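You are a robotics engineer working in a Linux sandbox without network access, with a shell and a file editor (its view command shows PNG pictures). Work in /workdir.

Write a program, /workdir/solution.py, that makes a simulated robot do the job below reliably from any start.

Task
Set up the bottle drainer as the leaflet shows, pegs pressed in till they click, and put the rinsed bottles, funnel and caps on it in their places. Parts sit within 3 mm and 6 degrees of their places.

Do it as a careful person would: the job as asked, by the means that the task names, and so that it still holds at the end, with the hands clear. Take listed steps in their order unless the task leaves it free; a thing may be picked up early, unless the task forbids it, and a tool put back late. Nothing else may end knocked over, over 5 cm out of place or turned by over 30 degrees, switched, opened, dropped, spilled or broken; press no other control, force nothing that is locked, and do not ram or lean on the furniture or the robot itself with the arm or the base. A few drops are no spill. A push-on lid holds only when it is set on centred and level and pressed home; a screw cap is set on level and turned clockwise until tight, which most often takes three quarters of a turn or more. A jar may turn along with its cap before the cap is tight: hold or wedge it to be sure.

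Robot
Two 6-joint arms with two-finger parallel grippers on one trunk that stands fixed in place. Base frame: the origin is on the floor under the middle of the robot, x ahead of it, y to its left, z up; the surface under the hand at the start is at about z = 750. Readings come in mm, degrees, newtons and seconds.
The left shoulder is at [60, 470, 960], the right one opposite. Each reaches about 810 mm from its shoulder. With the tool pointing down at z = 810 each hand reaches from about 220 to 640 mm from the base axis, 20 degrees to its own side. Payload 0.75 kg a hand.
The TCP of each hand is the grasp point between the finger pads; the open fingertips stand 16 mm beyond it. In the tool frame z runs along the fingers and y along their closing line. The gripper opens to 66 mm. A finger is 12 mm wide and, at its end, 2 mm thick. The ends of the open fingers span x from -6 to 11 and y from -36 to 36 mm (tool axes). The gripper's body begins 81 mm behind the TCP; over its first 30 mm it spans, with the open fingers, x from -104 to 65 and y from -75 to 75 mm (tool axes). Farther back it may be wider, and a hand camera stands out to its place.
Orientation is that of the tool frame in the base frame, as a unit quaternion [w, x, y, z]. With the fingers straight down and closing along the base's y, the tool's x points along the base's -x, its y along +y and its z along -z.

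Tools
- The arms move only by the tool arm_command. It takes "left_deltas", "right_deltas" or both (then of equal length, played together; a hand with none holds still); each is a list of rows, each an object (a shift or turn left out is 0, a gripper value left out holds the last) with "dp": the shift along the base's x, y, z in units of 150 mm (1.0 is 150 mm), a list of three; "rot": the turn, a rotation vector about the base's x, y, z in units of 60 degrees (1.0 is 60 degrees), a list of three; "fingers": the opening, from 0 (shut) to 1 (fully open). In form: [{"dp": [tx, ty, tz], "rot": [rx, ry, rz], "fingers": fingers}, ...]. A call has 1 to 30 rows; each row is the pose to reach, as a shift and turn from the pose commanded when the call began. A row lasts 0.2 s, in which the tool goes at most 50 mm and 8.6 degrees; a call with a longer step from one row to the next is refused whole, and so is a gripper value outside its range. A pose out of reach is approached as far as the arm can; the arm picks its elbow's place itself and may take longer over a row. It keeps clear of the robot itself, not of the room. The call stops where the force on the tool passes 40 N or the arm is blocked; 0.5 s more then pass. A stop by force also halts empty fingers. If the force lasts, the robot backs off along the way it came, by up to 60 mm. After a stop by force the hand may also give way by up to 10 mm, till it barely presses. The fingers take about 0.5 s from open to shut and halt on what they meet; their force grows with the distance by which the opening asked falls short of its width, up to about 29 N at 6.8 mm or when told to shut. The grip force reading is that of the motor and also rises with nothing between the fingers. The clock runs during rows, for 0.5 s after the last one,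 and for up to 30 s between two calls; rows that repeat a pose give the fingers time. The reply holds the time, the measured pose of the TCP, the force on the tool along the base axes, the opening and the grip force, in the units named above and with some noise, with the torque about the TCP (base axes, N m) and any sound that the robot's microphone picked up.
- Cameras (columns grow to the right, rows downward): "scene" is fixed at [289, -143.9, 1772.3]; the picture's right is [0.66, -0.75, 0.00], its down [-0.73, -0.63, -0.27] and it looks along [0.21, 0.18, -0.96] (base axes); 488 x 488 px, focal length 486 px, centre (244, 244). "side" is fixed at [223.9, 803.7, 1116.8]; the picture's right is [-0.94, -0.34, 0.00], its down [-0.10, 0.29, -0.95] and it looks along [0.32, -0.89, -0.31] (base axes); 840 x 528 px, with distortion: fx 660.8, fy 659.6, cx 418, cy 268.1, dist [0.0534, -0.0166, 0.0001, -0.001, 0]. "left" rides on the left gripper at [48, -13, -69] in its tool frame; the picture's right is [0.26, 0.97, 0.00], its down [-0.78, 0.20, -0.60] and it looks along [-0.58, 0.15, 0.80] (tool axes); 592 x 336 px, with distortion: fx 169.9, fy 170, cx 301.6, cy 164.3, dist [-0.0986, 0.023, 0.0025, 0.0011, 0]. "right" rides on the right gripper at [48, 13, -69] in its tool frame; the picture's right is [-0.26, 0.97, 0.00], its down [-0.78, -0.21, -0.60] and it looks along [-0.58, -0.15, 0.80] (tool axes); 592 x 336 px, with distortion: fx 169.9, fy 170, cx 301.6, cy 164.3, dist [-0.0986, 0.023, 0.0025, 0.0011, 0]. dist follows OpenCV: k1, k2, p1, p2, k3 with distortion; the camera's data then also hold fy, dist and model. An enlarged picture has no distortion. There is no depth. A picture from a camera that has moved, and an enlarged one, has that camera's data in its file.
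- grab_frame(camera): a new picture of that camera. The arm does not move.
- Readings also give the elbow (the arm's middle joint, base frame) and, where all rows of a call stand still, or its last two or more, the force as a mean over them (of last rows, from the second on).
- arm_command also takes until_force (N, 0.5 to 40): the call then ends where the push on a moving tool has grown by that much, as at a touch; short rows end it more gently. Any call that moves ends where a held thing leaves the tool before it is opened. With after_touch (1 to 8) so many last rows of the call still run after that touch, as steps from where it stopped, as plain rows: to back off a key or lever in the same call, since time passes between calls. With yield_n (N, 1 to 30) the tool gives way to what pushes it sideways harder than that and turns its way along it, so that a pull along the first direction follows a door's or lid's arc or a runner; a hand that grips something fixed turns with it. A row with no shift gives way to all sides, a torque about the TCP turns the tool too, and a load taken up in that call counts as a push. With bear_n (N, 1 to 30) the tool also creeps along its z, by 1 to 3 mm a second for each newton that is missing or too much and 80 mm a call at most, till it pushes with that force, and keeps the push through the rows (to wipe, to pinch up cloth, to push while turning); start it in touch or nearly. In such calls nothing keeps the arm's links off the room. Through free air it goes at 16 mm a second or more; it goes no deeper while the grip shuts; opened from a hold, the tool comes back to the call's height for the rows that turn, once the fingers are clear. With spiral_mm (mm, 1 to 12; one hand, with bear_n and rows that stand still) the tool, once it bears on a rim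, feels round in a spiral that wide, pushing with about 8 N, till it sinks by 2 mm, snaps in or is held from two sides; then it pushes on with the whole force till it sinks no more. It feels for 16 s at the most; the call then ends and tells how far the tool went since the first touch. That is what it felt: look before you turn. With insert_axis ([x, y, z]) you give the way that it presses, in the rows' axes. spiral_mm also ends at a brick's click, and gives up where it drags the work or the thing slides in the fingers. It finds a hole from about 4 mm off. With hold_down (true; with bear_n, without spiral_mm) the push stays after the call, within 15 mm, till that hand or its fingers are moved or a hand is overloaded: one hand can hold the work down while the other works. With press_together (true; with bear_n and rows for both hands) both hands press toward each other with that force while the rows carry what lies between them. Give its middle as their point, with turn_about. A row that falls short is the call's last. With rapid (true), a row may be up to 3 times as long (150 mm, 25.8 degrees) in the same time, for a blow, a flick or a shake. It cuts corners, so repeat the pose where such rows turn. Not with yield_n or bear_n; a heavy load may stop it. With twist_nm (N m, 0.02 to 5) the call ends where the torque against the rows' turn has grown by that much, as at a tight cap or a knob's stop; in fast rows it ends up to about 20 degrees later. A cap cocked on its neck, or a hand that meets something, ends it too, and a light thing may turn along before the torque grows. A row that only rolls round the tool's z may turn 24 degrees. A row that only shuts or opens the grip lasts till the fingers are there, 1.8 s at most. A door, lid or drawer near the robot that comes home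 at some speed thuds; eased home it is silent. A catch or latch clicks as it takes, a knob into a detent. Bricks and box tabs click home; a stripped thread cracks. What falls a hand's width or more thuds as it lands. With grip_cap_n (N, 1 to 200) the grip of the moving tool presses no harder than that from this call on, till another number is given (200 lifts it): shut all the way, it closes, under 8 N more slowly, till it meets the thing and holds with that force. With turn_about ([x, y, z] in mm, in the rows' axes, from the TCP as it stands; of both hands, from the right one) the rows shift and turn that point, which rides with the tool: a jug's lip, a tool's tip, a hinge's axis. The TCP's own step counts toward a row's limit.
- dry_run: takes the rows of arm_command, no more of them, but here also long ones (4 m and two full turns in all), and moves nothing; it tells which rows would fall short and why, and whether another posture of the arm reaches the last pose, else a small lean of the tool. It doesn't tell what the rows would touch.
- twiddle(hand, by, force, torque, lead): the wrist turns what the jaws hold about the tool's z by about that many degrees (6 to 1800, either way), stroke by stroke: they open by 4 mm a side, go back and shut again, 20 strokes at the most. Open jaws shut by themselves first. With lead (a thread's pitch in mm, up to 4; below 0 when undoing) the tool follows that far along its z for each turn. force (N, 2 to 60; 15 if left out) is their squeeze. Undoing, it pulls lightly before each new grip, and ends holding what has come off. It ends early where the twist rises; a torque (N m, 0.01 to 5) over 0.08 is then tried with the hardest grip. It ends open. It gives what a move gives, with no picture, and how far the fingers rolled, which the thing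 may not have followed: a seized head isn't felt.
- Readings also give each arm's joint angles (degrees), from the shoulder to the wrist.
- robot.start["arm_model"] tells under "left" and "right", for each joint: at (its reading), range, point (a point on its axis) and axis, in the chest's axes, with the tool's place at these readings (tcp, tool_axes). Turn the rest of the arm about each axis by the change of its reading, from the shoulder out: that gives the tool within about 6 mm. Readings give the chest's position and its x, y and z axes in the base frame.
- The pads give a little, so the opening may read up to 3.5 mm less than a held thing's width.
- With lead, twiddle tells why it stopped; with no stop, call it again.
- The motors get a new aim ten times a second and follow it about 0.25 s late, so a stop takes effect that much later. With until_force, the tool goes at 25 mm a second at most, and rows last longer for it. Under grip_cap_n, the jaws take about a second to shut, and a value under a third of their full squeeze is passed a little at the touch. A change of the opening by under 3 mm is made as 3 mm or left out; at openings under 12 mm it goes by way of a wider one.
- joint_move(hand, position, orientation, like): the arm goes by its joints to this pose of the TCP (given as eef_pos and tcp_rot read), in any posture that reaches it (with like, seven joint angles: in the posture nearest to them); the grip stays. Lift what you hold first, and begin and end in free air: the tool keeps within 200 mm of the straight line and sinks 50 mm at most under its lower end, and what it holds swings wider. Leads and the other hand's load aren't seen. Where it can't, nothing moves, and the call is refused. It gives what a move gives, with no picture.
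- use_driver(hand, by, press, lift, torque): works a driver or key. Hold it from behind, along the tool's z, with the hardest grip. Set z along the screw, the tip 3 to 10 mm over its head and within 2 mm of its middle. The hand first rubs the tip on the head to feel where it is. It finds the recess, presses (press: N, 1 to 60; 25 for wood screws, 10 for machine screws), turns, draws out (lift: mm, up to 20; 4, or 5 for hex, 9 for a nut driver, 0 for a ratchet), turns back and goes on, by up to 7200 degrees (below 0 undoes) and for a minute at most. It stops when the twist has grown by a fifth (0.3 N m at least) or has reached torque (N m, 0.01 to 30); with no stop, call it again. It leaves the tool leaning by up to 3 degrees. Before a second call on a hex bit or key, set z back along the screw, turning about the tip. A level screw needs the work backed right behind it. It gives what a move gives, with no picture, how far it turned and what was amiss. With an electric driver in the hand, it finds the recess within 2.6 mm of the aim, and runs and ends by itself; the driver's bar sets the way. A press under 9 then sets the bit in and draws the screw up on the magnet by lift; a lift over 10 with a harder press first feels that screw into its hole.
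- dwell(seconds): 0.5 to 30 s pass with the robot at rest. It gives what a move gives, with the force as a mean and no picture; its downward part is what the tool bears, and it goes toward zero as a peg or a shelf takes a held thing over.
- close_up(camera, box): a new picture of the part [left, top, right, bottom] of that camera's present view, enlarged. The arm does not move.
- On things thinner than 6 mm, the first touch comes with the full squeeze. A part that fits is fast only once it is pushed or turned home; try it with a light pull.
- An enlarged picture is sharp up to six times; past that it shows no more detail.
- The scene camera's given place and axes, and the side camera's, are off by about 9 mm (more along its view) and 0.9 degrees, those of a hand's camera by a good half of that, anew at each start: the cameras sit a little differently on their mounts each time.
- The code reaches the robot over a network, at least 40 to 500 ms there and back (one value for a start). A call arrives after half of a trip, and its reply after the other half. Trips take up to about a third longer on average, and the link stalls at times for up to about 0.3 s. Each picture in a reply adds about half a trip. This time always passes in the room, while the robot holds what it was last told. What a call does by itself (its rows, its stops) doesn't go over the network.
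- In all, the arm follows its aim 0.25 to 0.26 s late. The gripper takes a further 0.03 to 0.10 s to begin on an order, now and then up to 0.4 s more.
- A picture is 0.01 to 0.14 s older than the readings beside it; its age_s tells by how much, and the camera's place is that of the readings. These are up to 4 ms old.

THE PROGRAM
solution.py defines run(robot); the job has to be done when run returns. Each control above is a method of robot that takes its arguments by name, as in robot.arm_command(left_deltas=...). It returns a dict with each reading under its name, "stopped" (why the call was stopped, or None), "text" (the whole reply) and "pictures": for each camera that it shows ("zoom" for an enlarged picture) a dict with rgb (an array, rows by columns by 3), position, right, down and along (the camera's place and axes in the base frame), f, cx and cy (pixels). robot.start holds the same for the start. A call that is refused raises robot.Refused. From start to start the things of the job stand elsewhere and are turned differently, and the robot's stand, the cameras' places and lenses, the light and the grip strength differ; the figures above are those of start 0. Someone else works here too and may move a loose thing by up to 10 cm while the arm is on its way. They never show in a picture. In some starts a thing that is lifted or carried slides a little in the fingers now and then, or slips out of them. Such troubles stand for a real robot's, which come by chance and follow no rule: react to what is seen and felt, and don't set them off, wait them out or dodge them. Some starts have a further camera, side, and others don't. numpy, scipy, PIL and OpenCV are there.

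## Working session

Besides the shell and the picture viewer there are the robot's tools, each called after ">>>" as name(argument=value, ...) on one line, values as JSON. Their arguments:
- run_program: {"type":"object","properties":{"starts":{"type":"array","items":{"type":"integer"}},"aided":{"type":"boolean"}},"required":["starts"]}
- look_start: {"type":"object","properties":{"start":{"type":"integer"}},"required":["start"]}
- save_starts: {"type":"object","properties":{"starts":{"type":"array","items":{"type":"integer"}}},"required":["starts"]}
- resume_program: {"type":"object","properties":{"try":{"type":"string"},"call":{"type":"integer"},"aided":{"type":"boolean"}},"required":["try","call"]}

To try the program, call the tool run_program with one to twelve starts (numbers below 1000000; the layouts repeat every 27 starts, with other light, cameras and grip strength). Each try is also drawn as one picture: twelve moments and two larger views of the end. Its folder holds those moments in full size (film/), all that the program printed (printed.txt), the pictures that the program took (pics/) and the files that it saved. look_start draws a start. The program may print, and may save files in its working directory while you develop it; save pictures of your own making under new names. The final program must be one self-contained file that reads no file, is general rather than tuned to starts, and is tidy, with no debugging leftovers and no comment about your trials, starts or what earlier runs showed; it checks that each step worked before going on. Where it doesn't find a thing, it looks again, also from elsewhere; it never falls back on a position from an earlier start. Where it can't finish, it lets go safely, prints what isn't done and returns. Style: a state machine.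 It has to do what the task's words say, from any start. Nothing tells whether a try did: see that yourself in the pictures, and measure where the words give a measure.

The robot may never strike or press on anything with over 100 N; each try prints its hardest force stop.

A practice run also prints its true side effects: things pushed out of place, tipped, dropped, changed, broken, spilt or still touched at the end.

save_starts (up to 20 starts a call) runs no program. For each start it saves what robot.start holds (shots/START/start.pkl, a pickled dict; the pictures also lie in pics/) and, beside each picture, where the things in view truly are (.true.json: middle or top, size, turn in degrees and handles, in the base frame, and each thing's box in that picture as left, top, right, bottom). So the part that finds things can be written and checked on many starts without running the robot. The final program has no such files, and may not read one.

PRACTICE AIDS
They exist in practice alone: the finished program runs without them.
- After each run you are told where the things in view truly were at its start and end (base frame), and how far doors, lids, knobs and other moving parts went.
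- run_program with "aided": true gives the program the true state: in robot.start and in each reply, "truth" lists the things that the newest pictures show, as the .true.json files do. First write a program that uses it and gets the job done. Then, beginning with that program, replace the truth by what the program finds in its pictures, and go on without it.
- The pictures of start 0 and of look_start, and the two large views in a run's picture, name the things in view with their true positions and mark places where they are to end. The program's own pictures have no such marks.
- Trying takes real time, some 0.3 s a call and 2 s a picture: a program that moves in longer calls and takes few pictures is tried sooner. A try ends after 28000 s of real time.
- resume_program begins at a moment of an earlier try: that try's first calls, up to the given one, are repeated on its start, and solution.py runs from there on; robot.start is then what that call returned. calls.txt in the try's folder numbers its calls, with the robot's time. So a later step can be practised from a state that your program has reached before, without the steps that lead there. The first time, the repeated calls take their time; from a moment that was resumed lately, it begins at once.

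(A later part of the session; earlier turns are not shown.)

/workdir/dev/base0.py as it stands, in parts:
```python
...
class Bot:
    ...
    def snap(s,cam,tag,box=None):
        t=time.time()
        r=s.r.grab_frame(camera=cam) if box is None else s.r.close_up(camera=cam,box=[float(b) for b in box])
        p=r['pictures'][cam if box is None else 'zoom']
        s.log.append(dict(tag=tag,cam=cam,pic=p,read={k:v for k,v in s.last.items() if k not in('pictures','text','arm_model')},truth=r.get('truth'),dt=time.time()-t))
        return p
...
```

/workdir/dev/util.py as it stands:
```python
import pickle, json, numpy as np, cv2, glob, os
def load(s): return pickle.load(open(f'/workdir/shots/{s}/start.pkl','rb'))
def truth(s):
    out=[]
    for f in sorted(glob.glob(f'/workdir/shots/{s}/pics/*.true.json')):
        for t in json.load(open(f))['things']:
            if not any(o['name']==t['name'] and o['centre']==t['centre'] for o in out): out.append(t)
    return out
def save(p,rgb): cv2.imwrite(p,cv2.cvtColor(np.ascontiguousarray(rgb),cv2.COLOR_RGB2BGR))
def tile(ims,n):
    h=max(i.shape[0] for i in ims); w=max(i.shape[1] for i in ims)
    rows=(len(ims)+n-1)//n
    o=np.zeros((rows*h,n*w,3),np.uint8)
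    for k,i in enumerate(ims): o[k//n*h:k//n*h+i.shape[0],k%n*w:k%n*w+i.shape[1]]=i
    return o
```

```bash
cd /workdir; cut -c1-400 runs/006_start13/printed.txt | head -80; head -8 runs/006_start13/calls.txt | cut -c1-300
```

```text
{'name': 'bottle drainer', 'centre': [427.0, -9.0, 762.0], 'size': [256.0, 196.0, 25.0], 'yaw': -93.0, 'tilt': 0, 'foot_top_z': [750.0, 775.0]}
time: 3.0
left_eef_pos: [360.5, 212.9, 1061.7]
left_tcp_rot: [-0.004, 0.0, 1.0, 0.004]
left_ft_force: [-0.7, 1.1, -0.3]
left_wrist_torque: [0.08, 0.05, -0.01]
left_opening: 65.9
left_finger_force: 0.2
left_joint angles: [40.6, 7.5, 0.0, 80.2, 0.0, 93.0, 40.5]
left_elbow: [134.9, 406.1, 1250.2]
right_eef_pos: [247.8, -547.7, 1106.4]
right_tcp_rot: [0.0, -0.002, 1.0, 0.01]
right_ft_force: [-3.5, 0.9, -6.5]
right_wrist_torque: [-0.16, -0.23, -0.01]
right_opening: 65.9
right_finger_force: 0.0
right_joint angles: [-23.4, -28.4, 0.0, 108.1, 1.0, 100.8, -23.5]
right_elbow: [-23.0, -434.0, 1251.7]
right joints allow a turn about the tool's z of: [200.0, -150.0]
chest position: [0.1, -0.1, 959.8]
chest axes: [[1.0, 0.0, 0.0], [0.0, 1.0, 0.0], [0.0, 0.0, 1.0]]
dict_keys(['stopped', 'text', 'time', 'left_eef_pos', 'left_tcp_rot', 'left_ft_force', 'left_wrist_torque', 'left_opening', 'left_finger_force', 'left_joint angles', 'left_elbow', 'right_eef_pos', 'right_tcp_rot', 'right_ft_force', 'right_wrist_torque', 'right_opening', 'right_finger_force', 'right_joint angles', 'right_elbow', "right joints allow a turn about the tool's z of", 'chest position', '
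 t 3.0 [ 247.8 -547.7 1106.4] [1.15 0.   0.23] F [-3.5, 0.9, -6.5] op 65.9 0.0 None dt 3.69
 t 5.8 [ 247.8  597.2 1101.3] [-0.69 -0.23  0.  ] F [-6.1, -4.4, -8.7] op 65.9 0.1 None dt 3.52
drainer 1.6807398796081543
dq 0.6088595390319824
dq 0.5211126804351807
dq 0.5564999580383301
dq 0.4477100372314453
parts 0.5707478523254395
0.5793285369873047
over t 10.1 [424.1 -26.7 952.9] [-0.23 -0.23  0.11] F [-3.5, -5.5, 0.8] op 65.9 0.0 None dt 2.82
hold t 11.5 [423.8 -27.  949.4] [-0.57  0.23  0.11] F [-4.3, -7.0, 0.3] op 65.9 0.1 None dt 1.20
1.1231670379638672
[1. 0. 0.] t 12.3 [423.8 -27.  949.1] [-0.69  0.23  0.11] F [-4.6, -6.2, 1.0] op 65.9 0.1 None dt 0.63
[1. 0. 0.] t 13.1 [423.8 -27.  949.1] [-0.69  0.23  0.11] F [-3.6, -5.8, 0.0] op 65.9 0.0 None dt 0.69
[1. 0. 0.] t 13.9 [424.1 -26.6 948.7] [-0.57  0.11  0.11] F [-4.1, -3.9, 1.5] op 65.9 0.0 None dt 0.63
[1. 0. 0.] t 14.6 [424.2 -26.6 948.7] [-0.57  0.11  0.11] F [-3.2, -3.6, 1.3] op 65.9 0.2 None dt 0.58
[1. 0. 0.] t 15.4 [424.5 -26.9 948. ] [-0.69  0.11  0.  ] F [-3.3, -2.7, 1.5] op 65.9 0.1 None dt 0.60
[1. 0. 0.] t 16.2 [425.  -27.5 947.2] [-0.8   0.23  0.  ] F [-2.7, -2.6, 2.1] op 65.9 0.1 None dt 0.79
[-1.  0.  0.] t 16.9 [425.4 -27.7 947.3] [-0.69  0.23  0.  ] F [0.2, 0.1, 2.7] op 65.9 0.0 None dt 0.59
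[-1.  0.  0.] t 17.7 [425.6 -27.8 943. ] [-1.03  0.46  0.  ] F [0.3, 0.9, 0.4] op 65.9 0.0 None dt 1.15
[-1.  0.  0.] t 18.5 [424.4 -29.  923.2] [-2.75  1.83  0.  ] F [7.9, 7.7, -3.8] op 65.9 0.1 None dt 0.81
[-1.  0.  0.] t 19.2 [422.9 -29.5 924.5] [-2.41  1.6   0.11] F [15.1, 16.5, -0.2] op 65.9 0.0 None dt 0.59
[-1.  0.  0.] t 20.0 [422.  -29.  924.9] [-2.41  1.6   0.  ] F [13.8, 16.5, 0.7] op 65.9 0.1 None dt 0.59
[-1.  0.  0.] t 20.8 [420.6 -29.6 925.2] [-2.41  1.49  0.  ] F [15.8, 18.7, 1.8] op 65.9 0.0 None dt 0.66
[-1.  0.  0.] t 21.5 [419.6 -30.  925.3] [-2.41  1.6   0.  ] F [16.5, 19.9, 0.2] op 65.9 0.1 None dt 0.64
[-1.  0.  0.] t 22.3 [418.9 -29.6 925.5] [-2.41  1.49  0.  ] F [17.7, 20.1, 1.4] op 65.9 0.1 None dt 0.65
[5. 0. 0.] t 23.1 [422.1 -27.4 943.9] [-0.92  0.34  0.  ] F [-9.4, -9.9, -2.9] op 65.9 0.0 None dt 1.11
[5. 0. 0.] t 23.8 [425.8 -28.5 949.3] [-0.46  0.    0.  ] F [-7.7, -8.8, -1.8] op 65.9 0.0 None dt 0.63
[-5.  0.  0.] t 24.6 [424.3 -30.1 934.5] [-1.72  1.03  0.  ] F [8.4, 11.3, 2.3] op 65.9 0.0 None dt 0.70
[-5.  0.  0.] t 25.4 [418.8 -29.7 925.1] [-2.41  1.49  0.11] F [15.8, 19.9, 1.5] op 65.9 0.0 None dt 0.61
[0. 1. 0.] t 26.1 [419.1 -29.2 928.6] [-2.06  1.26  0.  ] F [-1.5, -4.1, -4.9] op 65.9 0.0 None dt 0.68
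[0. 1. 0.] t 27.1 [418.7 -27.3 933.9] [-1.72  0.92  0.  ] F [-5.5, -6.7, -3.8] op 65.9 0.0 None dt 0.79
[0. 1. 0.] t 27.9 [419.  -25.5 943.1] [-1.03  0.34  0.11] F [-7.4, -11.7, -2.9] op 65.9 0.0 None dt 0.74
[0. 1. 0.] t 28.6 [419.2 -24.2 948.6] [-0.57  0.    0.11] F [-10.1, -13.6, -2.4] op 65.9 0.0 None dt 1.10
[0. 1. 0.] t 29.4 [419.5 -23.1 949.2] [-0.46  0.    0.  ] F [-7.1, -9.3, -1.1] op 65.9 0.1 None dt 0.59
[0. 1. 0.] t 30.1 [419.1 -22.6 948.6] [-0.46  0.    0.11] F [-6.0, -8.1, 0.3] op 65.9 0.0 None dt 0.67
[ 0. -1.  0.] t 30.9 [419.1 -22.5 948.6] [-0.46  0.    0.11] F [-5.1, -8.0, 0.1] op 65.9 0.0 None dt 0.63
[ 0. -1.  0.] t 31.7 [418.3 -23.6 938.3] [-1.38  0.69  0.11] F [5.9, 7.6, 1.7] op 65.9 0.0 None dt 0.67
[ 0. -1.  0.] t 32.4 [417.7 -24.5 932.9] [-1.95  1.15  0.  ] F [8.7, 11.4, 1.0] op 65.9 0.1 None dt 0.57
[ 0. -1.  0.] t 33.2 [417.2 -25.1 926.6] [-2.29  1.37  0.  ] F [13.3, 17.5, 2.3] op 65.9 0.0 None dt 0.63
[ 0. -1.  0.] t 34.0 [417.1 -26.  925.3] [-2.41  1.49  0.  ] F [15.2, 19.1, 0.9] op 65.9 0.0 None dt 1.05
[ 0. -1.  0.] t 34.7 [417.3 -26.7 925.8] [-2.41  1.49  0.  ] F [15.1, 18.7, 1.4] op 65.9 0.2 None dt 0.67
[ 0. -1.  0.] t 35.5 [417.1 -27.6 925. ] [-2.52  1.49  0.  ] F [15.7, 19.8, 1.0] op 65.9 0.0 None dt 0.59
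[ 0. -1.  0.] t 36.3 [417.2 -28.6 925.2] [-2.41  1.49  0.  ] F [15.8, 21.6, 1.9] op 65.9 0.1 None dt 0.62
[0. 5. 0.] t 37.0 [419.4 -25.8 941.1] [-1.15  0.46  0.  ] F [-8.3, -10.9, -3.6] op 65.9 0.1 None dt 0.72
[0. 5. 0.] t 37.9 [419.4 -22.3 948.5] [-0.46  0.    0.11] F [-6.4, -8.6, -1.4] op 65.9 0.1 None dt 0.78
[ 0. -5.  0.] t 38.6 [417.9 -24.4 931.2] [-2.06  1.15  0.  ] F [10.2, 12.9, 0.6] op 65.9 0.1 None dt 0.78
[ 0. -5.  0.] t 39.4 [416.8 -28.9 925.8] [-2.41  1.49 -0.11] F [16.1, 21.4, 2.6] op 65.9 0.1 None dt 1.14
[0. 0. 1.] t 40.1 [416.8 -29.  925.8] [-2.41  1.49 -0.11] F [10.5, 14.8, -1.4] op 65.9 0.0 None dt 0.69
[0. 0. 1.] t 40.9 [416.9 -28.8 928.6] [-2.29  1.37  0.  ] F [-1.6, -0.5, -5.3] op 65.9 0.1 None dt 0.62
[0. 0. 1.] t 41.7 [417.  -29.  930.2] [-2.29  1.37  0.  ] F [-1.5, -1.7, -5.5] op 65.9 0.1 None dt 0.59
[0. 0. 1.] t 42.4 [417.3 -28.9 934.1] [-2.06  1.26  0.  ] F [8.0, 10.6, 0.0] op 65.9 0.1 None dt 0.65
[0. 0. 1.] t 43.2 [417.1 -29.2 933.9] [-2.06  1.26  0.  ] F [-3.2, -2.9, -5.1] op 65.9 0.0 None dt 0.56
[0. 0. 1.] t 44.0 [417.3 -28.9 936.5] [-1.95  1.15  0.  ] F [-3.3, -3.8, -4.3] op 65.9 0.0 None dt 0.77
[ 0.  0. -1.] t 44.8 [417.8 -28.7 938.4] [-1.83  1.03  0.  ] F [-4.7, -5.2, -4.7] op 65.9 0.2 None dt 1.08
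[ 0.  0. -1.] t 45.5 [417.8 -28.5 937.5] [-1.83  1.03  0.  ] F [11.3, 14.9, 2.9] op 65.9 0.1 None dt 0.64
[ 0.  0. -1.] t 46.3 [417.6 -29.1 935.1] [-2.06  1.15 -0.11] F [12.6, 15.9, 2.7] op 65.9 0.1 None dt 0.58
[ 0.  0. -1.] t 47.1 [417.1 -29.4 929.7] [-2.29  1.37 -0.11] F [15.4, 18.7, 2.5] op 65.9 0.1 None dt 0.60
1 3.0 s arm_command
2 5.8 s arm_command
3 5.8 s close_up
4 5.9 s close_up
5 6.0 s close_up
6 6.1 s close_up
7 6.2 s close_up
8 6.2 s close_up
```

```bash
cd /workdir/dev; python3 -c "
from util import *
L=pickle.load(open('../runs/006_start13/log.pkl','rb'))['log']
save('../v/a.png',tile([l['pic']['rgb'] for l in L if l['tag'] in('drainer','dq','parts')],3))
save('../v/b.png',cv2.resize([l['pic']['rgb'] for l in L if l['tag']=='over'][0],None,fx=2,fy=2,interpolation=cv2.INTER_CUBIC))
print(L[0]['truth'], L[-1]['truth'])
"; ls ../runs/006_start13/pics | head -30; ls ../runs/006_start13/pics | wc -l
```

```text
[{'name': 'bottle drainer', 'centre': [427.0, -9.0, 762.0], 'size': [256.0, 196.0, 25.0], 'yaw': -93.0, 'tilt': 0, 'foot_top_z': [750.0, 775.0]}, {'name': 'cap rail', 'centre': [366.0, -294.0, 768.0], 'size': [220.0, 34.0, 29.0], 'yaw': -90.0, 'tilt': 0, 'foot_top_z': [754.0, 783.0]}, {'name': 'rinsed pink bottle', 'centre': [462.0, 368.0, 771.0], 'size': [48.0, 34.0, 121.0], 'yaw': -93.0, 'tilt': 90, 'foot_top_z': [752.0, 790.0]}, {'name': 'rinsed cap', 'centre': [300.0, -198.0, 763.0], 'size': [30.0, 30.0, 18.0], 'yaw': -90.0, 'tilt': 0, 'foot_top_z': [754.0, 772.0]}, {'name': 'rinsed green bottle', 'centre': [458.0, 293.0, 771.0], 'size': [48.0, 34.0, 121.0], 'yaw': -93.0, 'tilt': 90, 'foot_top_z': [752.0, 790.0]}, {'name': 'rinsed cap', 'centre': [300.0, -246.0, 763.0], 'size': [30.0, 30.0, 18.0], 'yaw': -90.0, 'tilt': 0, 'foot_top_z': [754.0, 772.0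]}, {'name': 'rinsed orange bottle', 'centre': [303.0, 301.0, 769.0], 'size': [40.0, 31.0, 85.0], 'yaw': -93.0, 'tilt': 90, 'foot_top_z': [752.0, 787.0]}, {'name': 'rinsed cap', 'centre': [300.0, -294.0, 763.0], 'size': [30.0, 30.0, 18.0], 'yaw': -90.0, 'tilt': 0, 'foot_top_z': [754.0, 772.0]}, {'name': 'rinsed purple bottle', 'centre': [300.0, 226.0, 769.0], 'size': [40.0, 31.0, 85.0], 'yaw': -93.0, 'tilt': 90, 'foot_top_z': [752.0, 787.0]}, {'name': 'rinsed cap', 'centre': [300.0, -342.0, 763.0], 'size': [30.0, 30.0, 18.0], 'yaw': -90.0, 'tilt': 0, 'foot_top_z': [754.0, 772.0]}, {'name': 'rinsed yellow bottle', 'centre': [307.0, 376.0, 769.0], 'size': [40.0, 31.0, 85.0], 'yaw': -93.0, 'tilt': 90, 'foot_top_z': [752.0, 787.0]}, {'name': 'rinsed cap', 'centre': [300.0, -390.0, 763.0], 'size': [30.0, 30.0, 18.0], 'yaw': -90.0, 'tilt': 0, 'foot_top_z': [754.0, 772.0]}, {'name': 'small funnel', 'centre': [462.0, 219.0, 787.0], 'size': [57.0, 57.0, 66.0], 'yaw': -93.0, 'tilt': 0, 'foot_top_z': [754.0, 820.0]}, {'name': 'long peg', 'centre': [428.0, -194.0, 830.0], 'size': [16.0, 16.0, 144.0], 'yaw': -90.0, 'tilt': 0, 'foot_top_z': [758.0, 902.0]}, {'name': 'long peg', 'centre': [428.0, -234.0, 830.0], 'size': [16.0, 16.0, 144.0], 'yaw': -90.0, 'tilt': 0, 'foot_top_z': [758.0, 902.0]}, {'name': 'long peg', 'centre': [428.0, -274.0, 830.0], 'size': [16.0, 16.0, 144.0], 'yaw': -90.0, 'tilt': 0, 'foot_top_z': [758.0, 902.0]}] [{'name': 'bottle drainer', 'centre': [427.0, -9.0, 762.0], 'size': [256.0, 196.0, 25.0], 'yaw': -93.0, 'tilt': 0, 'foot_top_z': [750.0, 775.0]}, {'name': 'cap rail', 'centre': [366.0, -294.0, 768.0], 'size': [220.0, 34.0, 29.0], 'yaw': -90.0, 'tilt': 0, 'foot_top_z': [754.0, 783.0]}, {'name': 'rinsed pink bottle', 'centre': [462.0, 368.0, 771.0], 'size': [48.0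, 34.0, 121.0], 'yaw': -93.0, 'tilt': 90, 'foot_top_z': [752.0, 790.0]}, {'name': 'rinsed cap', 'centre': [300.0, -198.0, 763.0], 'size': [30.0, 30.0, 18.0], 'yaw': -90.0, 'tilt': 0, 'foot_top_z': [754.0, 772.0]}, {'name': 'rinsed green bottle', 'centre': [458.0, 293.0, 771.0], 'size': [48.0, 34.0, 121.0], 'yaw': -93.0, 'tilt': 90, 'foot_top_z': [752.0, 790.0]}, {'name': 'rinsed cap', 'centre': [300.0, -246.0, 763.0], 'size': [30.0, 30.0, 18.0], 'yaw': -90.0, 'tilt': 0, 'foot_top_z': [754.0, 772.0]}, {'name': 'rinsed orange bottle', 'centre': [303.0, 301.0, 769.0], 'size': [40.0, 31.0, 85.0], 'yaw': -93.0, 'tilt': 90, 'foot_top_z': [752.0, 787.0]}, {'name': 'rinsed cap', 'centre': [300.0, -294.0, 763.0], 'size': [30.0, 30.0, 18.0], 'yaw': -90.0, 'tilt': 0, 'foot_top_z': [754.0, 772.0]}, {'name': 'rinsed purple bottle', 'centre': [300.0, 226.0, 769.0], 'size': [40.0, 31.0, 85.0], 'yaw': -93.0, 'tilt': 90, 'foot_top_z': [752.0, 787.0]}, {'name': 'rinsed cap', 'centre': [300.0, -342.0, 763.0], 'size': [30.0, 30.0, 18.0], 'yaw': -90.0, 'tilt': 0, 'foot_top_z': [754.0, 772.0]}, {'name': 'rinsed yellow bottle', 'centre': [307.0, 376.0, 769.0], 'size': [40.0, 31.0, 85.0], 'yaw': -93.0, 'tilt': 90, 'foot_top_z': [752.0, 787.0]}, {'name': 'rinsed cap', 'centre': [300.0, -390.0, 763.0], 'size': [30.0, 30.0, 18.0], 'yaw': -90.0, 'tilt': 0, 'foot_top_z': [754.0, 772.0]}, {'name': 'small funnel', 'centre': [462.0, 219.0, 787.0], 'size': [57.0, 57.0, 66.0], 'yaw': -93.0, 'tilt': 0, 'foot_top_z': [754.0, 820.0]}, {'name': 'long peg', 'centre': [428.0, -194.0, 830.0], 'size': [16.0, 16.0, 144.0], 'yaw': -90.0, 'tilt': 0, 'foot_top_z': [758.0, 902.0]}, {'name': 'long peg', 'centre': [428.0, -234.0, 830.0], 'size': [16.0, 16.0, 144.0], 'yaw': -90.0, 'tilt': 0, 'foot_top_z': [758.0, 902.0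]}, {'name': 'long peg', 'centre': [428.0, -274.0, 830.0], 'size': [16.0, 16.0, 144.0], 'yaw': -90.0, 'tilt': 0, 'foot_top_z': [758.0, 902.0]}]
000_left.json
000_left.png
000_right.json
000_right.png
000_scene.json
000_scene.png
000_side.json
000_side.png
004_zoom.json
004_zoom.png
005_zoom.json
005_zoom.png
006_zoom.json
006_zoom.png
007_zoom.json
007_zoom.png
008_zoom.json
008_zoom.png
009_zoom.json
009_zoom.png
010_scene.json
010_scene.png
014_right.json
014_right.png
24
```

View /workdir/v/a.png

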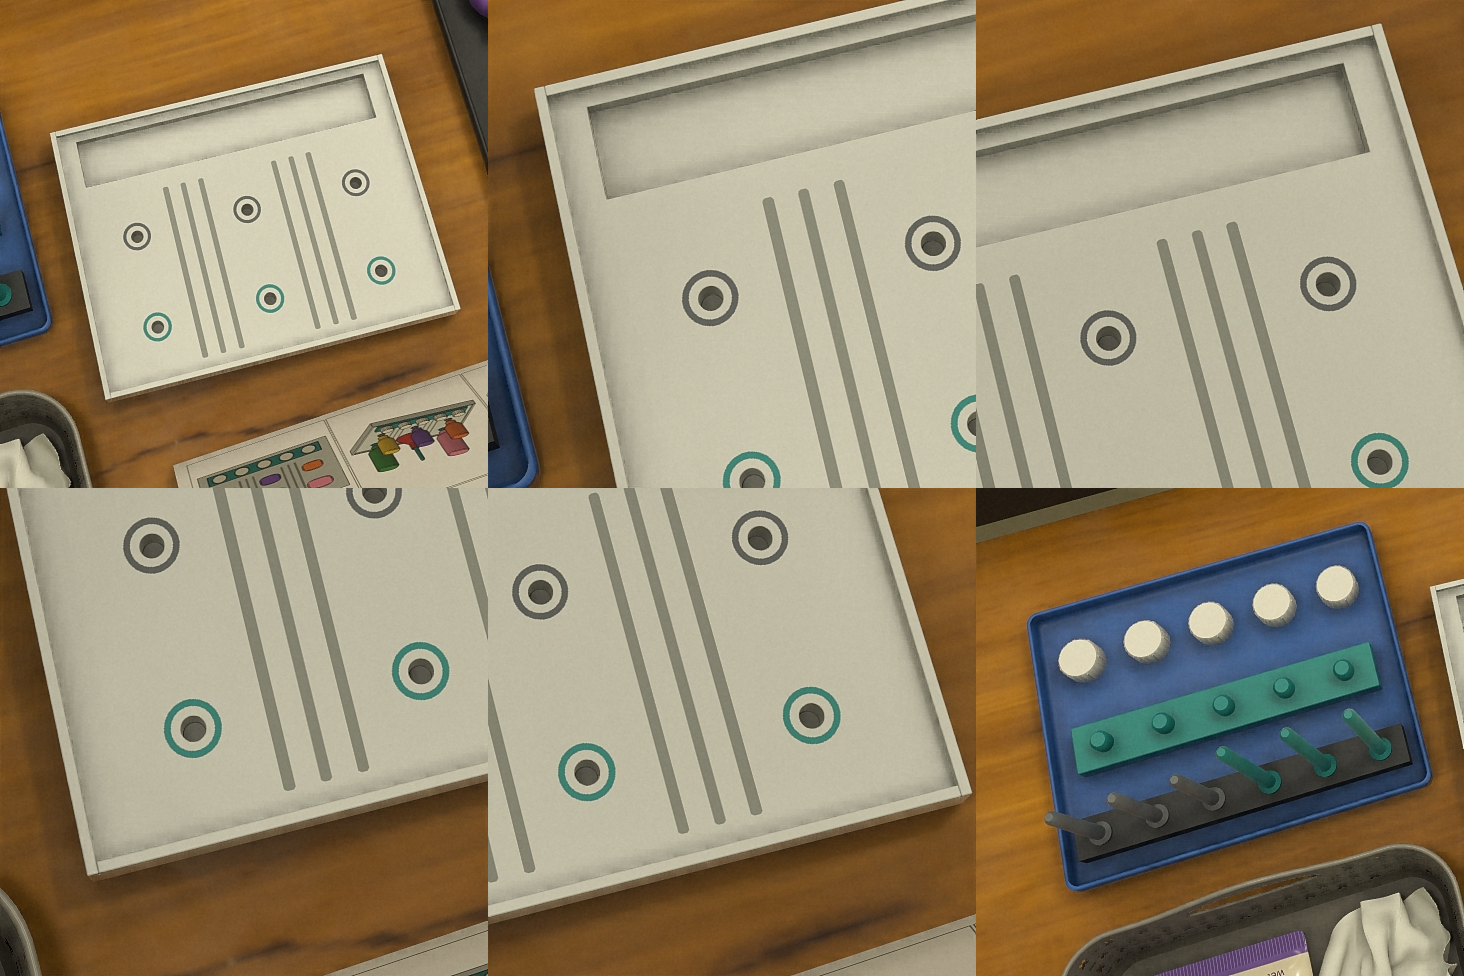

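View /workdir/v/b.png

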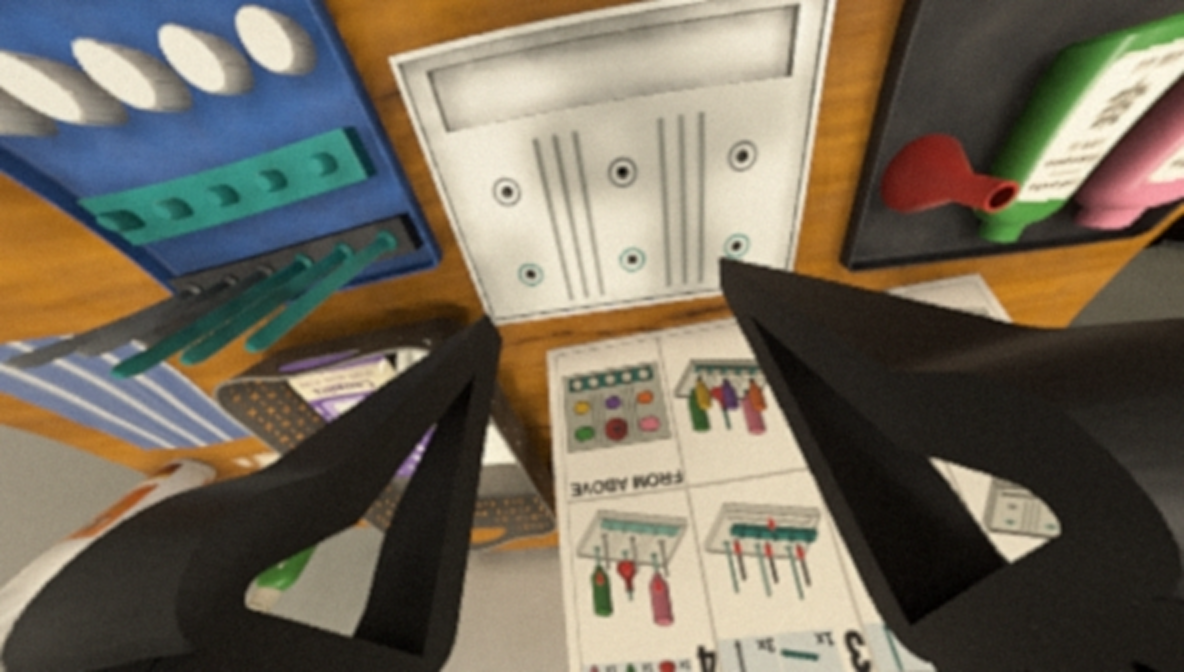

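```bash
cd /workdir/dev; cat > geo.py <<'E'
import numpy as np, cv2
from scipy.spatial.transform import Rotation as Rot
from scipy.optimize import least_squares
from scipy.ndimage import map_coordinates
def rv(v): return Rot.from_rotvec(np.array(v,float),degrees=True).as_matrix()
def rlog(R): return Rot.from_matrix(R).as_rotvec(degrees=True)
def TT(R=None,p=None):
    T=np.eye(4)
    if R is not None: T[:3,:3]=R
    if p is not None: T[:3,3]=p
    return T
def inv(T): return TT(T[:3,:3].T,-T[:3,:3].T@T[:3,3])
def ap(T,X): return np.asarray(X,float)@T[:3,:3].T+T[:3,3]
def quatR(q): return Rot.from_quat([q[1],q[2],q[3],q[0]]).as_matrix()
DOWN=np.diag([-1.,1,-1])
class Cam:
    def __init__(s,p):
        s.rgb=p['rgb']; R=np.array([p['right'],p['down'],p['along']]).T
        u,_,vt=np.linalg.svd(R); s.T=TT(u@vt,p['position'])
        s.K=np.array([[p['f'],0,p['cx']],[0,p.get('fy',p['f']),p['cy']],[0,0,1.]])
        s.dist=np.array(p['dist'],float) if 'dist' in p else None
    def pix(s,Xc):
        x=Xc[...,0]/Xc[...,2]; y=Xc[...,1]/Xc[...,2]
        if s.dist is not None:
            k1,k2,p1,p2,k3=s.dist; r=x*x+y*y; g=1+r*(k1+r*(k2+r*k3))
            x,y=x*g+2*p1*x*y+p2*(r+2*x*x),y*g+p1*(r+2*y*y)+2*p2*x*y
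        return np.stack([s.K[0,0]*x+s.K[0,2]-.5,s.K[1,1]*y+s.K[1,2]-.5],-1)
    def proj(s,X,T=None): return s.pix(ap(inv(s.T if T is None else T),X))
    def ray(s,uv):
        uv=np.asarray(uv,float)+.5; sh=uv.shape[:-1]
        n=cv2.undistortPointsIter(uv.reshape(-1,1,2),s.K,s.dist,None,None,(3,30,1e-9)).reshape(sh+(2,))
        return np.concatenate([n,np.ones(sh+(1,))],-1)
    def onz(s,uv,z,T=None):
        T=s.T if T is None else T
        d=s.ray(uv)@T[:3,:3].T
        return T[:3,3]+d*((z-T[2,3])/d[...,2])[...,None]
    def ortho(s,F,xs,ys,z=0,T=None):
        X,Y=np.meshgrid(xs,ys,indexing='ij')
        uv=s.proj(ap(F,np.stack([X,Y,np.full_like(X,z)],-1)),T).astype(np.float32)
        return cv2.remap(s.rgb,uv[...,0],uv[...,1],cv2.INTER_CUBIC)
SH={'left':np.array([60,470,960.]),'right':np.array([60,-470,960.])}
def Rx(a): return rv([a,0,0])
def Ry(a): return rv([0,a,0])
def Rz(a): return rv([0,0,a])
def fk(h,q,frames=False):
    s=-1 if h=='left' else 1
    T1=TT(Rz(s*q[0]),SH[h]); T2=T1@TT(Ry(q[1])); T3=T2@TT(Ry(q[2]),[60,0,300])
    T4=T3@TT(Rz(s*q[3]),[0,0,200]); T5=T4@TT(Ry(q[4]),[0,0,100]); T6=T5@TT(Rz(s*q[5]),[0,0,199.8])
    return [T1,T2,T3,T4,T5,T6] if frames else T6
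def ik(h,T,like):
    s=-1 if h=='left' else 1
    w=T[:3,3]-199.8*T[:3,2]-SH[h]; r=np.hypot(w[0],w[1]); d=np.linalg.norm(w); L1=np.hypot(60,300); L2=300
    c=(d*d-L1*L1-L2*L2)/(2*L1*L2)
    if abs(c)>1: return None
    e=np.arccos(c); a=np.arctan2(r,w[2])-np.arctan2(L2*np.sin(e),L1+L2*c); o=np.arctan2(60,300)
    q0=np.degrees(np.arctan2(w[1],w[0])); q1=np.degrees(a-o); q2=np.degrees(e+o)
    M=(Rz(q0)@Ry(q1+q2)).T@T[:3,:3]
    a,b,c=Rot.from_matrix(M).as_euler('ZYZ',degrees=True)
    best=None
    for a_,b_,c_ in((a,b,c),(a+180,-b,c+180)):
        q=np.array([s*q0,q1,q2,s*a_,b_,s*c_]); q=like+(q-like+180)%360-180
        if best is None or np.abs(q-like).sum()<np.abs(best-like).sum(): best=q
    return best
def rq(r,h): return np.array(r[h+'_joint angles'])[[0,1,3,4,5,6]]
def rT(r,h): return TT(quatR(r[h+'_tcp_rot']),r[h+'_eef_pos'])
E
python3 - <<'E'
from util import *; from geo import *
for s in (0,1,2,3):
    st=load(s)
    for h in('left','right'):
        q=np.array(st['arm_model'][h]['at'])[[0,1,3,4,5,6]]
        T=fk(h,q); Tr=rT(st,h); D=inv(Tr)@T
        print(h,q,np.round(D[:3,3],2),np.round(rlog(D[:3,:3]),2),np.round(ik(h,Tr,q)-q,2), np.round((inv(T)@Cam(st['pictures'][h]).T)[:3,3],2),np.round(rlog((inv(T)@Cam(st['pictures'][h]).T)[:3,:3]),2))
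L=pickle.load(open('../runs/006_start13/log.pkl','rb'))['log']
c=Cam(L[0]['pic'])
F=TT(Rz(-3),[427,-9,770])
xs=np.arange(120,-120,-.25); ys=np.arange(150,-150,-.25)
im=c.ortho(F,xs,ys)
for v in range(-100,101,20): 
    i=int((120-v)*4); cv2.line(im,(0,i),(20,i),(255,0,0)); cv2.putText(im,str(v),(22,i+4),0,.5,(255,0,0))
for v in range(-140,141,20): 
    i=int((150-v)*4); cv2.line(im,(i,0),(i,20),(255,0,0)); cv2.putText(im,str(v),(i-10,34),0,.5,(255,0,0))
save('../v/a.png',im)
E
```

```text
left [ 4.217e+01  1.432e+01  8.495e+01 -2.000e-02  8.149e+01  4.208e+01] [-0.21 -0.18  0.17] [-0.07  0.09  0.09] [ 0.01 -0.13  0.16 -0.01 -0.14  0.1 ] [ 47.95 -12.46 -69.23] [-31.11 -24.01  72.31]
right [54.22 28.1  57.15  0.11 95.57 54.11] [-0.28  0.52  0.25] [ 0.03  0.11 -0.01] [ 0.02 -0.23  0.32 -0.07 -0.18  0.02] [ 48.54  13.55 -69.03] [-25.67 -33.49 100.74]
left [49.8   4.55 81.36  0.   94.72 49.63] [-0.19 -0.24  0.19] [-0.02  0.06  0.06] [ 0.02 -0.1   0.09 -0.03 -0.05  0.07] [ 47.85 -12.32 -69.16] [-31.16 -23.94  72.39]
right [5.251e+01 1.970e+01 7.234e+01 1.000e-02 8.868e+01 5.247e+01] [-0.05  0.38  0.24] [-0.01 -0.01 -0.04] [-0.03 -0.06  0.05  0.    0.03  0.01] [ 47.07  10.57 -68.89] [-25.65 -33.35 100.85]
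left [2.294e+01 5.560e+00 9.437e+01 3.000e-02 8.080e+01 2.284e+01] [-0.31 -0.09  0.14] [ 0.09  0.11 -0.02] [ 0.07 -0.11  0.11 -0.12 -0.07  0.07] [ 48.02 -12.48 -69.13] [-31.31 -24.03  72.46]
right [5.549e+01 3.376e+01 5.467e+01 9.000e-02 9.240e+01 5.525e+01] [-0.32  0.29  0.19] [ 0.06  0.09 -0.01] [ 0.03 -0.21  0.32 -0.04 -0.21  0.04] [ 47.73  11.15 -69.26] [-25.83 -33.4  100.93]
left [5.996e+01 1.269e+01 7.115e+01 9.000e-02 9.693e+01 5.982e+01] [-0.2  -0.36  0.19] [-0.05  0.01  0.04] [-0.01 -0.12  0.13  0.02 -0.05  0.03] [ 47.92 -12.42 -69.05] [-31.2  -24.05  72.47]
right [5.983e+01 1.140e+01 7.094e+01 4.000e-02 9.833e+01 5.979e+01] [-0.19  0.31  0.17] [-0.01  0.03 -0.05] [ 0.02 -0.07  0.07 -0.03  0.    0.06] [ 49.23  11.25 -69.07] [-25.69 -33.48 100.91]
```

View /workdir/v/a.png

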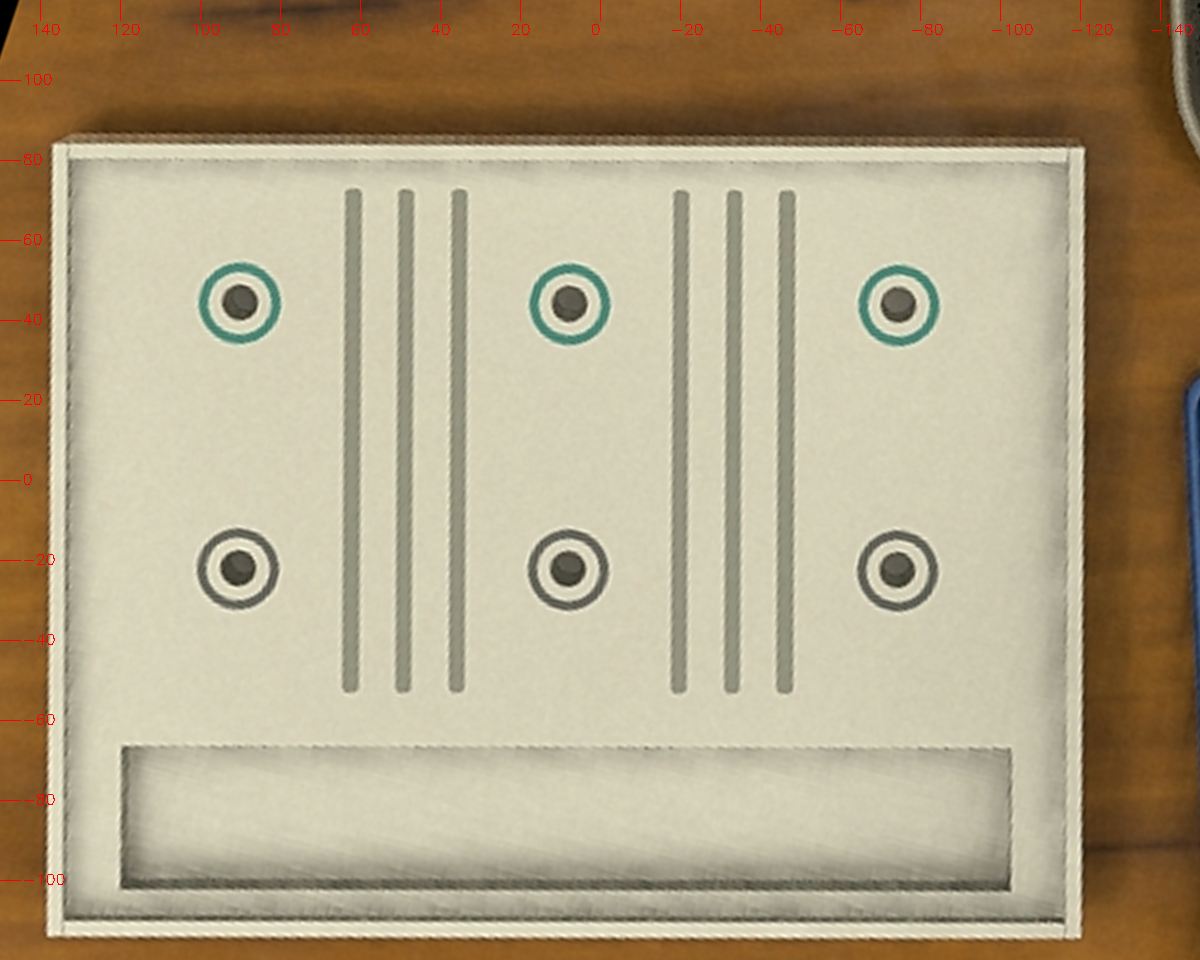

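```bash
cd /workdir/dev; sed -i 's/\[60,0,300\]/[59.55,0,300]/; s/np.hypot(60,300)/np.hypot(59.55,300)/; s/np.arctan2(60,300)/np.arctan2(59.55,300)/; s/199\.8/199.74/g' geo.py
cat > bot.py <<'E'
import pickle, time
class Bot:
    def __init__(s,robot):
        s.r=robot; s.last=robot.start; s.log=[]; s.moves=[]
        s.cmd={h:TT(DOWN,s.last[h+'_eef_pos']) for h in SH}
        s.qc={h:ik(h,s.cmd[h],rq(s.last,h)) for h in SH}
    def T(s,h): return rT(s.last,h)
    def q(s,h): return ik(h,s.T(h),rq(s.last,h))
    def rows(s,h,Ts,fingers=None,tag='',**kw):
        for k in range(0,len(Ts),30):
            C=s.cmd[h]; rows=[]
            for T in Ts[k:k+30]:
                d={'dp':list((T[:3,3]-C[:3,3])/150),'rot':list(rlog(T[:3,:3]@C[:3,:3].T)/60)}
                if fingers is not None: d['fingers']=fingers
                rows.append(d)
                q=ik(h,T,s.qc[h])
                if q is not None: s.qc[h]=q
            s.last=s.r.arm_command(**{h+'_deltas':rows},**kw)
            s.cmd[h]=T
            s.moves.append(dict(h=h,tag=tag,cmd=T,qc=s.qc[h].copy(),read={k:v for k,v in s.last.items() if k not in('pictures','truth')}))
            if s.last['stopped']: print('STOPPED',s.last['stopped']); break
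        return s.last
    def goto(s,h,T,hold=0,speed=40,n=None,**kw):
        C=s.cmd[h]; dp=T[:3,3]-C[:3,3]; rot=rlog(T[:3,:3]@C[:3,:3].T)
        n=n or int(max(1,np.ceil(np.linalg.norm(dp)/speed),np.ceil(np.linalg.norm(rot)/8)))
        return s.rows(h,[TT(rv(rot*i/n)@C[:3,:3],C[:3,3]+dp*i/n) for i in list(range(1,n+1))+[n]*hold],**kw)
    def gotoq(s,h,q,hold=0,speed=40,n=None,**kw):
        q0=s.qc[h].copy(); n=n or 1
        while True:
            Ts=[fk(h,q0+(q-q0)*i/n) for i in range(n+1)]
            if all(np.linalg.norm(a[:3,3]-b[:3,3])<speed and np.linalg.norm(rlog(a[:3,:3]@b[:3,:3].T))<8 for a,b in zip(Ts,Ts[1:])): break
            n+=1
        return s.rows(h,Ts[1:]+Ts[-1:]*hold,**kw)
    def snap(s,cam,tag,box=None):
        r=s.r.grab_frame(camera=cam) if box is None else s.r.close_up(camera=cam,box=[float(b) for b in box])
        p=r['pictures'][cam if box is None else 'zoom']
        s.log.append(dict(tag=tag,cam=cam,pic=p,read={k:v for k,v in s.last.items() if k not in('pictures','text','arm_model','truth')},qc={h:s.qc[h].copy() for h in SH},truth=r.get('truth')))
        return p
    def dump(s): pickle.dump(dict(log=s.log,start=s.r.start,moves=s.moves),open('log.pkl','wb'))
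E
cat > exp1.py <<'E'
def run(robot):
    b=Bot(robot); rng=np.random.default_rng(1)
    T={t['name']:t for t in robot.start['truth']}
    c=np.array(T['bottle drainer']['centre'])
    b.goto('right',TT(DOWN,[250,-550,1100])); b.goto('left',TT(DOWN,[250,600,1100]))
    u=Cam(robot.start['pictures']['scene']).proj(c); b.snap('scene','drainer',[u[0]-100,u[1]-100,u[0]+100,u[1]+100])
    for h in ('right','left'):
        b.goto(h,TT(DOWN,[c[0],c[1],1000]))
        if h=='right':
            print(robot.dry_run(right_deltas=[{'dp':[3,0,0]}])['text'])
        q0=b.qc[h].copy()
        for j in range(6):
            q=q0.copy()
            for k,d in enumerate([2,1]+[-.15]*6+[-.5]*3+[-1]*3+[.15]*6+[.5]*3):
                q[j]+=d; b.gotoq(h,q,hold=1,tag=f'hys{j}')
                if k in(1,13): b.snap(h,f'hys{j}')
            b.gotoq(h,q0)
        for k in range(40):
            while True:
                p=np.array([c[0]+rng.uniform(-130,50),c[1]+rng.uniform(-200,200),rng.uniform(960,1060)])
                R=rv([rng.uniform(-30,30),rng.uniform(-45,15),0])@Rz(rng.uniform(-50,50))@DOWN
                q=ik(h,TT(R,p),b.qc[h])
                if q is None or not(10<q[2]<150 and -60<q[1]<68 and 30<q[4]<120 and abs(q[5])<170): continue
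                cp=p+R@[48,0,-69]; al=R@[-.58,0,.8]; d=(c-cp)/np.linalg.norm(c-cp)
                if np.dot(d,R@[0,0,1])>.85 and (R.T@d)[0]<.0 and (R.T@d)[0]>-.45: break
            b.gotoq(h,q,hold=4,tag='rand'); b.snap(h,'rand')
        b.goto(h,TT(DOWN,[250,-550 if h=='right' else 600,1100]))
    b.dump()
E
cat geo.py bot.py exp1.py > ../solution.py
```

```text
(no output)
```

>>> run_program(starts=[13,22], aided=true)

```text
start 13: the program crashed; ended at 10 s after 6 calls; force stops 0; side effects: none; picture: runs/007_start13/film.png
truly, at the start (base frame, mm): bottle drainer middle [427.0, -9.0, 762.0], turned -93.0 degrees; cap rail middle [366.0, -294.0, 768.0], turned -90.0 degrees; rinsed pink bottle middle [462.0, 368.0, 771.0], turned -93.0 degrees; rinsed cap middle [300.0, -198.0, 763.0], turned -90.0 degrees; rinsed green bottle middle [458.0, 293.0, 771.0], turned -93.0 degrees; rinsed cap middle [300.0, -246.0, 763.0], turned -90.0 degrees; rinsed orange bottle middle [303.0, 301.0, 769.0], turned -93.0 degrees; rinsed cap middle [300.0, -294.0, 763.0], turned -90.0 degrees; rinsed purple bottle middle [300.0, 226.0, 769.0], turned -93.0 degrees; rinsed cap middle [300.0, -342.0, 763.0], turned -90.0 degrees; rinsed yellow bottle middle [307.0, 376.0, 769.0], turned -93.0 degrees; rinsed cap middle [300.0, -390.0, 763.0], turned -90.0 degrees; small funnel middle [462.0, 219.0, 787.0], turned -93.0 degrees; long peg middle [428.0, -194.0, 830.0], turned -90.0 degrees; long peg middle [428.0, -234.0, 830.0], turned -90.0 degrees; long peg middle [428.0, -274.0, 830.0], turned -90.0 degrees
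truly, at the end (base frame, mm): bottle drainer middle [427.0, -9.0, 762.0], turned -93.0 degrees; cap rail middle [366.0, -294.0, 768.0], turned -90.0 degrees; rinsed pink bottle middle [462.0, 368.0, 771.0], turned -93.0 degrees; rinsed cap middle [300.0, -198.0, 763.0], turned -90.0 degrees; rinsed green bottle middle [458.0, 293.0, 771.0], turned -93.0 degrees; rinsed cap middle [300.0, -246.0, 763.0], turned -90.0 degrees; rinsed orange bottle middle [303.0, 301.0, 769.0], turned -93.0 degrees; rinsed cap middle [300.0, -294.0, 763.0], turned -90.0 degrees; rinsed purple bottle middle [300.0, 226.0, 769.0], turned -93.0 degrees; rinsed cap middle [300.0, -342.0, 763.0], turned -90.0 degrees; rinsed yellow bottle middle [307.0, 376.0, 769.0], turned -93.0 degrees; rinsed cap middle [300.0, -390.0, 763.0], turned -90.0 degrees; small funnel middle [462.0, 219.0, 787.0], turned -93.0 degrees; long peg middle [428.0, -194.0, 830.0], turned -90.0 degrees; long peg middle [428.0, -234.0, 830.0], turned -90.0 degrees; long peg middle [428.0, -274.0, 830.0], turned -90.0 degrees
right hand would fall short: row 1 (row 1: the arm is stretched; short by 449.0 mm and 0.0 degrees; no clear posture reaches the last pose from here)
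Traceback (most recent call last):
  File "solution.py", line 119, in run
    q[j]+=d; b.gotoq(h,q,hold=1,tag=f'hys{j}')
             ~~~~~~~^^^^^^^^^^^^^^^^^^^^^^^^^^
  File "solution.py", line 98, in gotoq
    return s.rows(h,Ts[1:]+Ts[-1:]*hold,**kw)
           ~~~~~~^^^^^^^^^^^^^^^^^^^^^^^^^^^^
  File "solution.py", line 83, in rows
    s.last=s.r.arm_command(**{h+'_deltas':rows},**kw)
           ~~~~~~~~~~~~~~~^^^^^^^^^^^^^^^^^^^^^^^^^^^
Refused: row 1 steps farther than a row can; nothing moved

start 22: the program crashed; ended at 10 s after 6 calls; force stops 0; side effects: none; picture: runs/007_start22/film.png
truly, at the start (base frame, mm): bottle drainer middle [557.0, -48.0, 762.0], turned -88.0 degrees; cap rail middle [477.0, -338.0, 768.0], turned -85.0 degrees; rinsed pink bottle middle [604.0, 309.0, 771.0], turned -91.0 degrees; rinsed cap middle [403.0, -247.0, 763.0], turned -85.0 degrees; rinsed green bottle middle [603.0, 234.0, 771.0], turned -91.0 degrees; rinsed cap middle [407.0, -295.0, 763.0], turned -85.0 degrees; rinsed orange bottle middle [448.0, 236.0, 769.0], turned -91.0 degrees; rinsed cap middle [411.0, -343.0, 763.0], turned -85.0 degrees; rinsed purple bottle middle [447.0, 161.0, 769.0], turned -91.0 degrees; rinsed cap middle [415.0, -391.0, 763.0], turned -85.0 degrees; rinsed yellow bottle middle [449.0, 311.0, 769.0], turned -91.0 degrees; rinsed cap middle [419.0, -439.0, 763.0], turned -85.0 degrees; small funnel middle [609.0, 160.0, 787.0], turned -91.0 degrees; long peg middle [531.0, -233.0, 830.0], turned -85.0 degrees; long peg middle [534.0, -273.0, 830.0], turned -85.0 degrees; long peg middle [537.0, -312.0, 830.0], turned -85.0 degrees
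truly, at the end (base frame, mm): bottle drainer middle [557.0, -48.0, 762.0], turned -88.0 degrees; cap rail middle [477.0, -338.0, 768.0], turned -85.0 degrees; rinsed pink bottle middle [604.0, 309.0, 771.0], turned -91.0 degrees; rinsed cap middle [403.0, -247.0, 763.0], turned -85.0 degrees; rinsed green bottle middle [603.0, 234.0, 771.0], turned -91.0 degrees; rinsed cap middle [407.0, -295.0, 763.0], turned -85.0 degrees; rinsed orange bottle middle [448.0, 236.0, 769.0], turned -91.0 degrees; rinsed cap middle [411.0, -343.0, 763.0], turned -85.0 degrees; rinsed purple bottle middle [447.0, 161.0, 769.0], turned -91.0 degrees; rinsed cap middle [415.0, -391.0, 763.0], turned -85.0 degrees; rinsed yellow bottle middle [449.0, 311.0, 769.0], turned -91.0 degrees; rinsed cap middle [419.0, -439.0, 763.0], turned -85.0 degrees; small funnel middle [609.0, 160.0, 787.0], turned -91.0 degrees; long peg middle [531.0, -233.0, 830.0], turned -85.0 degrees; long peg middle [534.0, -273.0, 830.0], turned -85.0 degrees; long peg middle [537.0, -312.0, 830.0], turned -85.0 degrees
right hand would fall short: row 1 (row 1: the arm is stretched; short by 448.0 mm and 0.0 degrees; no clear posture reaches the last pose from here)
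Traceback (most recent call last):
  File "solution.py", line 119, in run
    q[j]+=d; b.gotoq(h,q,hold=1,tag=f'hys{j}')
             ~~~~~~~^^^^^^^^^^^^^^^^^^^^^^^^^^
  File "solution.py", line 98, in gotoq
    return s.rows(h,Ts[1:]+Ts[-1:]*hold,**kw)
           ~~~~~~^^^^^^^^^^^^^^^^^^^^^^^^^^^^
  File "solution.py", line 83, in rows
    s.last=s.r.arm_command(**{h+'_deltas':rows},**kw)
           ~~~~~~~~~~~~~~~^^^^^^^^^^^^^^^^^^^^^^^^^^^
Refused: row 1 steps farther than a row can; nothing moved
```

```bash
cd /workdir/dev; cat > exp1.py <<'E'
def run(robot):
    b=Bot(robot); rng=np.random.default_rng(1)
    c=np.array({13:(427,-9,762),22:(557,-48,762),3:(447,-89,762)}[{473:13,482:22,468:3}[int(robot.start['pictures']['scene']['f'])]],float)
    b.goto('right',TT(DOWN,[250,-550,1100])); b.goto('left',TT(DOWN,[250,600,1100]))
    u=Cam(robot.start['pictures']['scene']).proj(c); b.snap('scene','drainer',[u[0]-100,u[1]-100,u[0]+100,u[1]+100])
    for h in ('right','left'):
        d=c-SH[h]; az=np.degrees(np.arctan2(d[1],d[0]))
        p=c-70*d/np.linalg.norm(d); p[2]=950
        b.goto(h,TT(Rz(az)@Ry(-35)@DOWN,p)); print(b.qc[h],b.q(h))
        q0=b.qc[h].copy()
        for j in range(6):
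            q=q0.copy()
            for k,d in enumerate([1,1]+[-.15]*6+[-.5]*3+[-1]*2+[.15]*6+[.5]*3):
                q[j]+=d; b.gotoq(h,q,hold=1,tag=f'hys{j}')
                if k in(1,12): b.snap(h,f'hys{j}')
            b.gotoq(h,q0)
        for k in range(45):
            while True:
                p=np.array([c[0]+rng.uniform(-220,50),c[1]+rng.uniform(-230,230),rng.uniform(950,1060)])
                R=rv([rng.uniform(-45,45),rng.uniform(-60,15),0])@Rz(rng.uniform(-70,70))@DOWN
                q=ik(h,TT(R,p),b.qc[h])
                if q is None or not(20<q[2]<150 and -60<q[1]<68 and 20<q[4]<120 and abs(q[5])<170 and abs(q[3])<100): continue
                cp=p+R@[48,0,-69]; d=R.T@(c+[25,0,0]-cp); d/=np.linalg.norm(d)
                if abs(d[1])<.45 and -.45<d[0]<.05 and d[2]>0: break
            b.gotoq(h,q,hold=4,tag='rand'); b.snap(h,'rand')
        b.goto(h,TT(DOWN,[250,-550 if h=='right' else 600,1100]))
    b.dump()
E
cat geo.py bot.py exp1.py > ../solution.py
```

```text
(no output)
```

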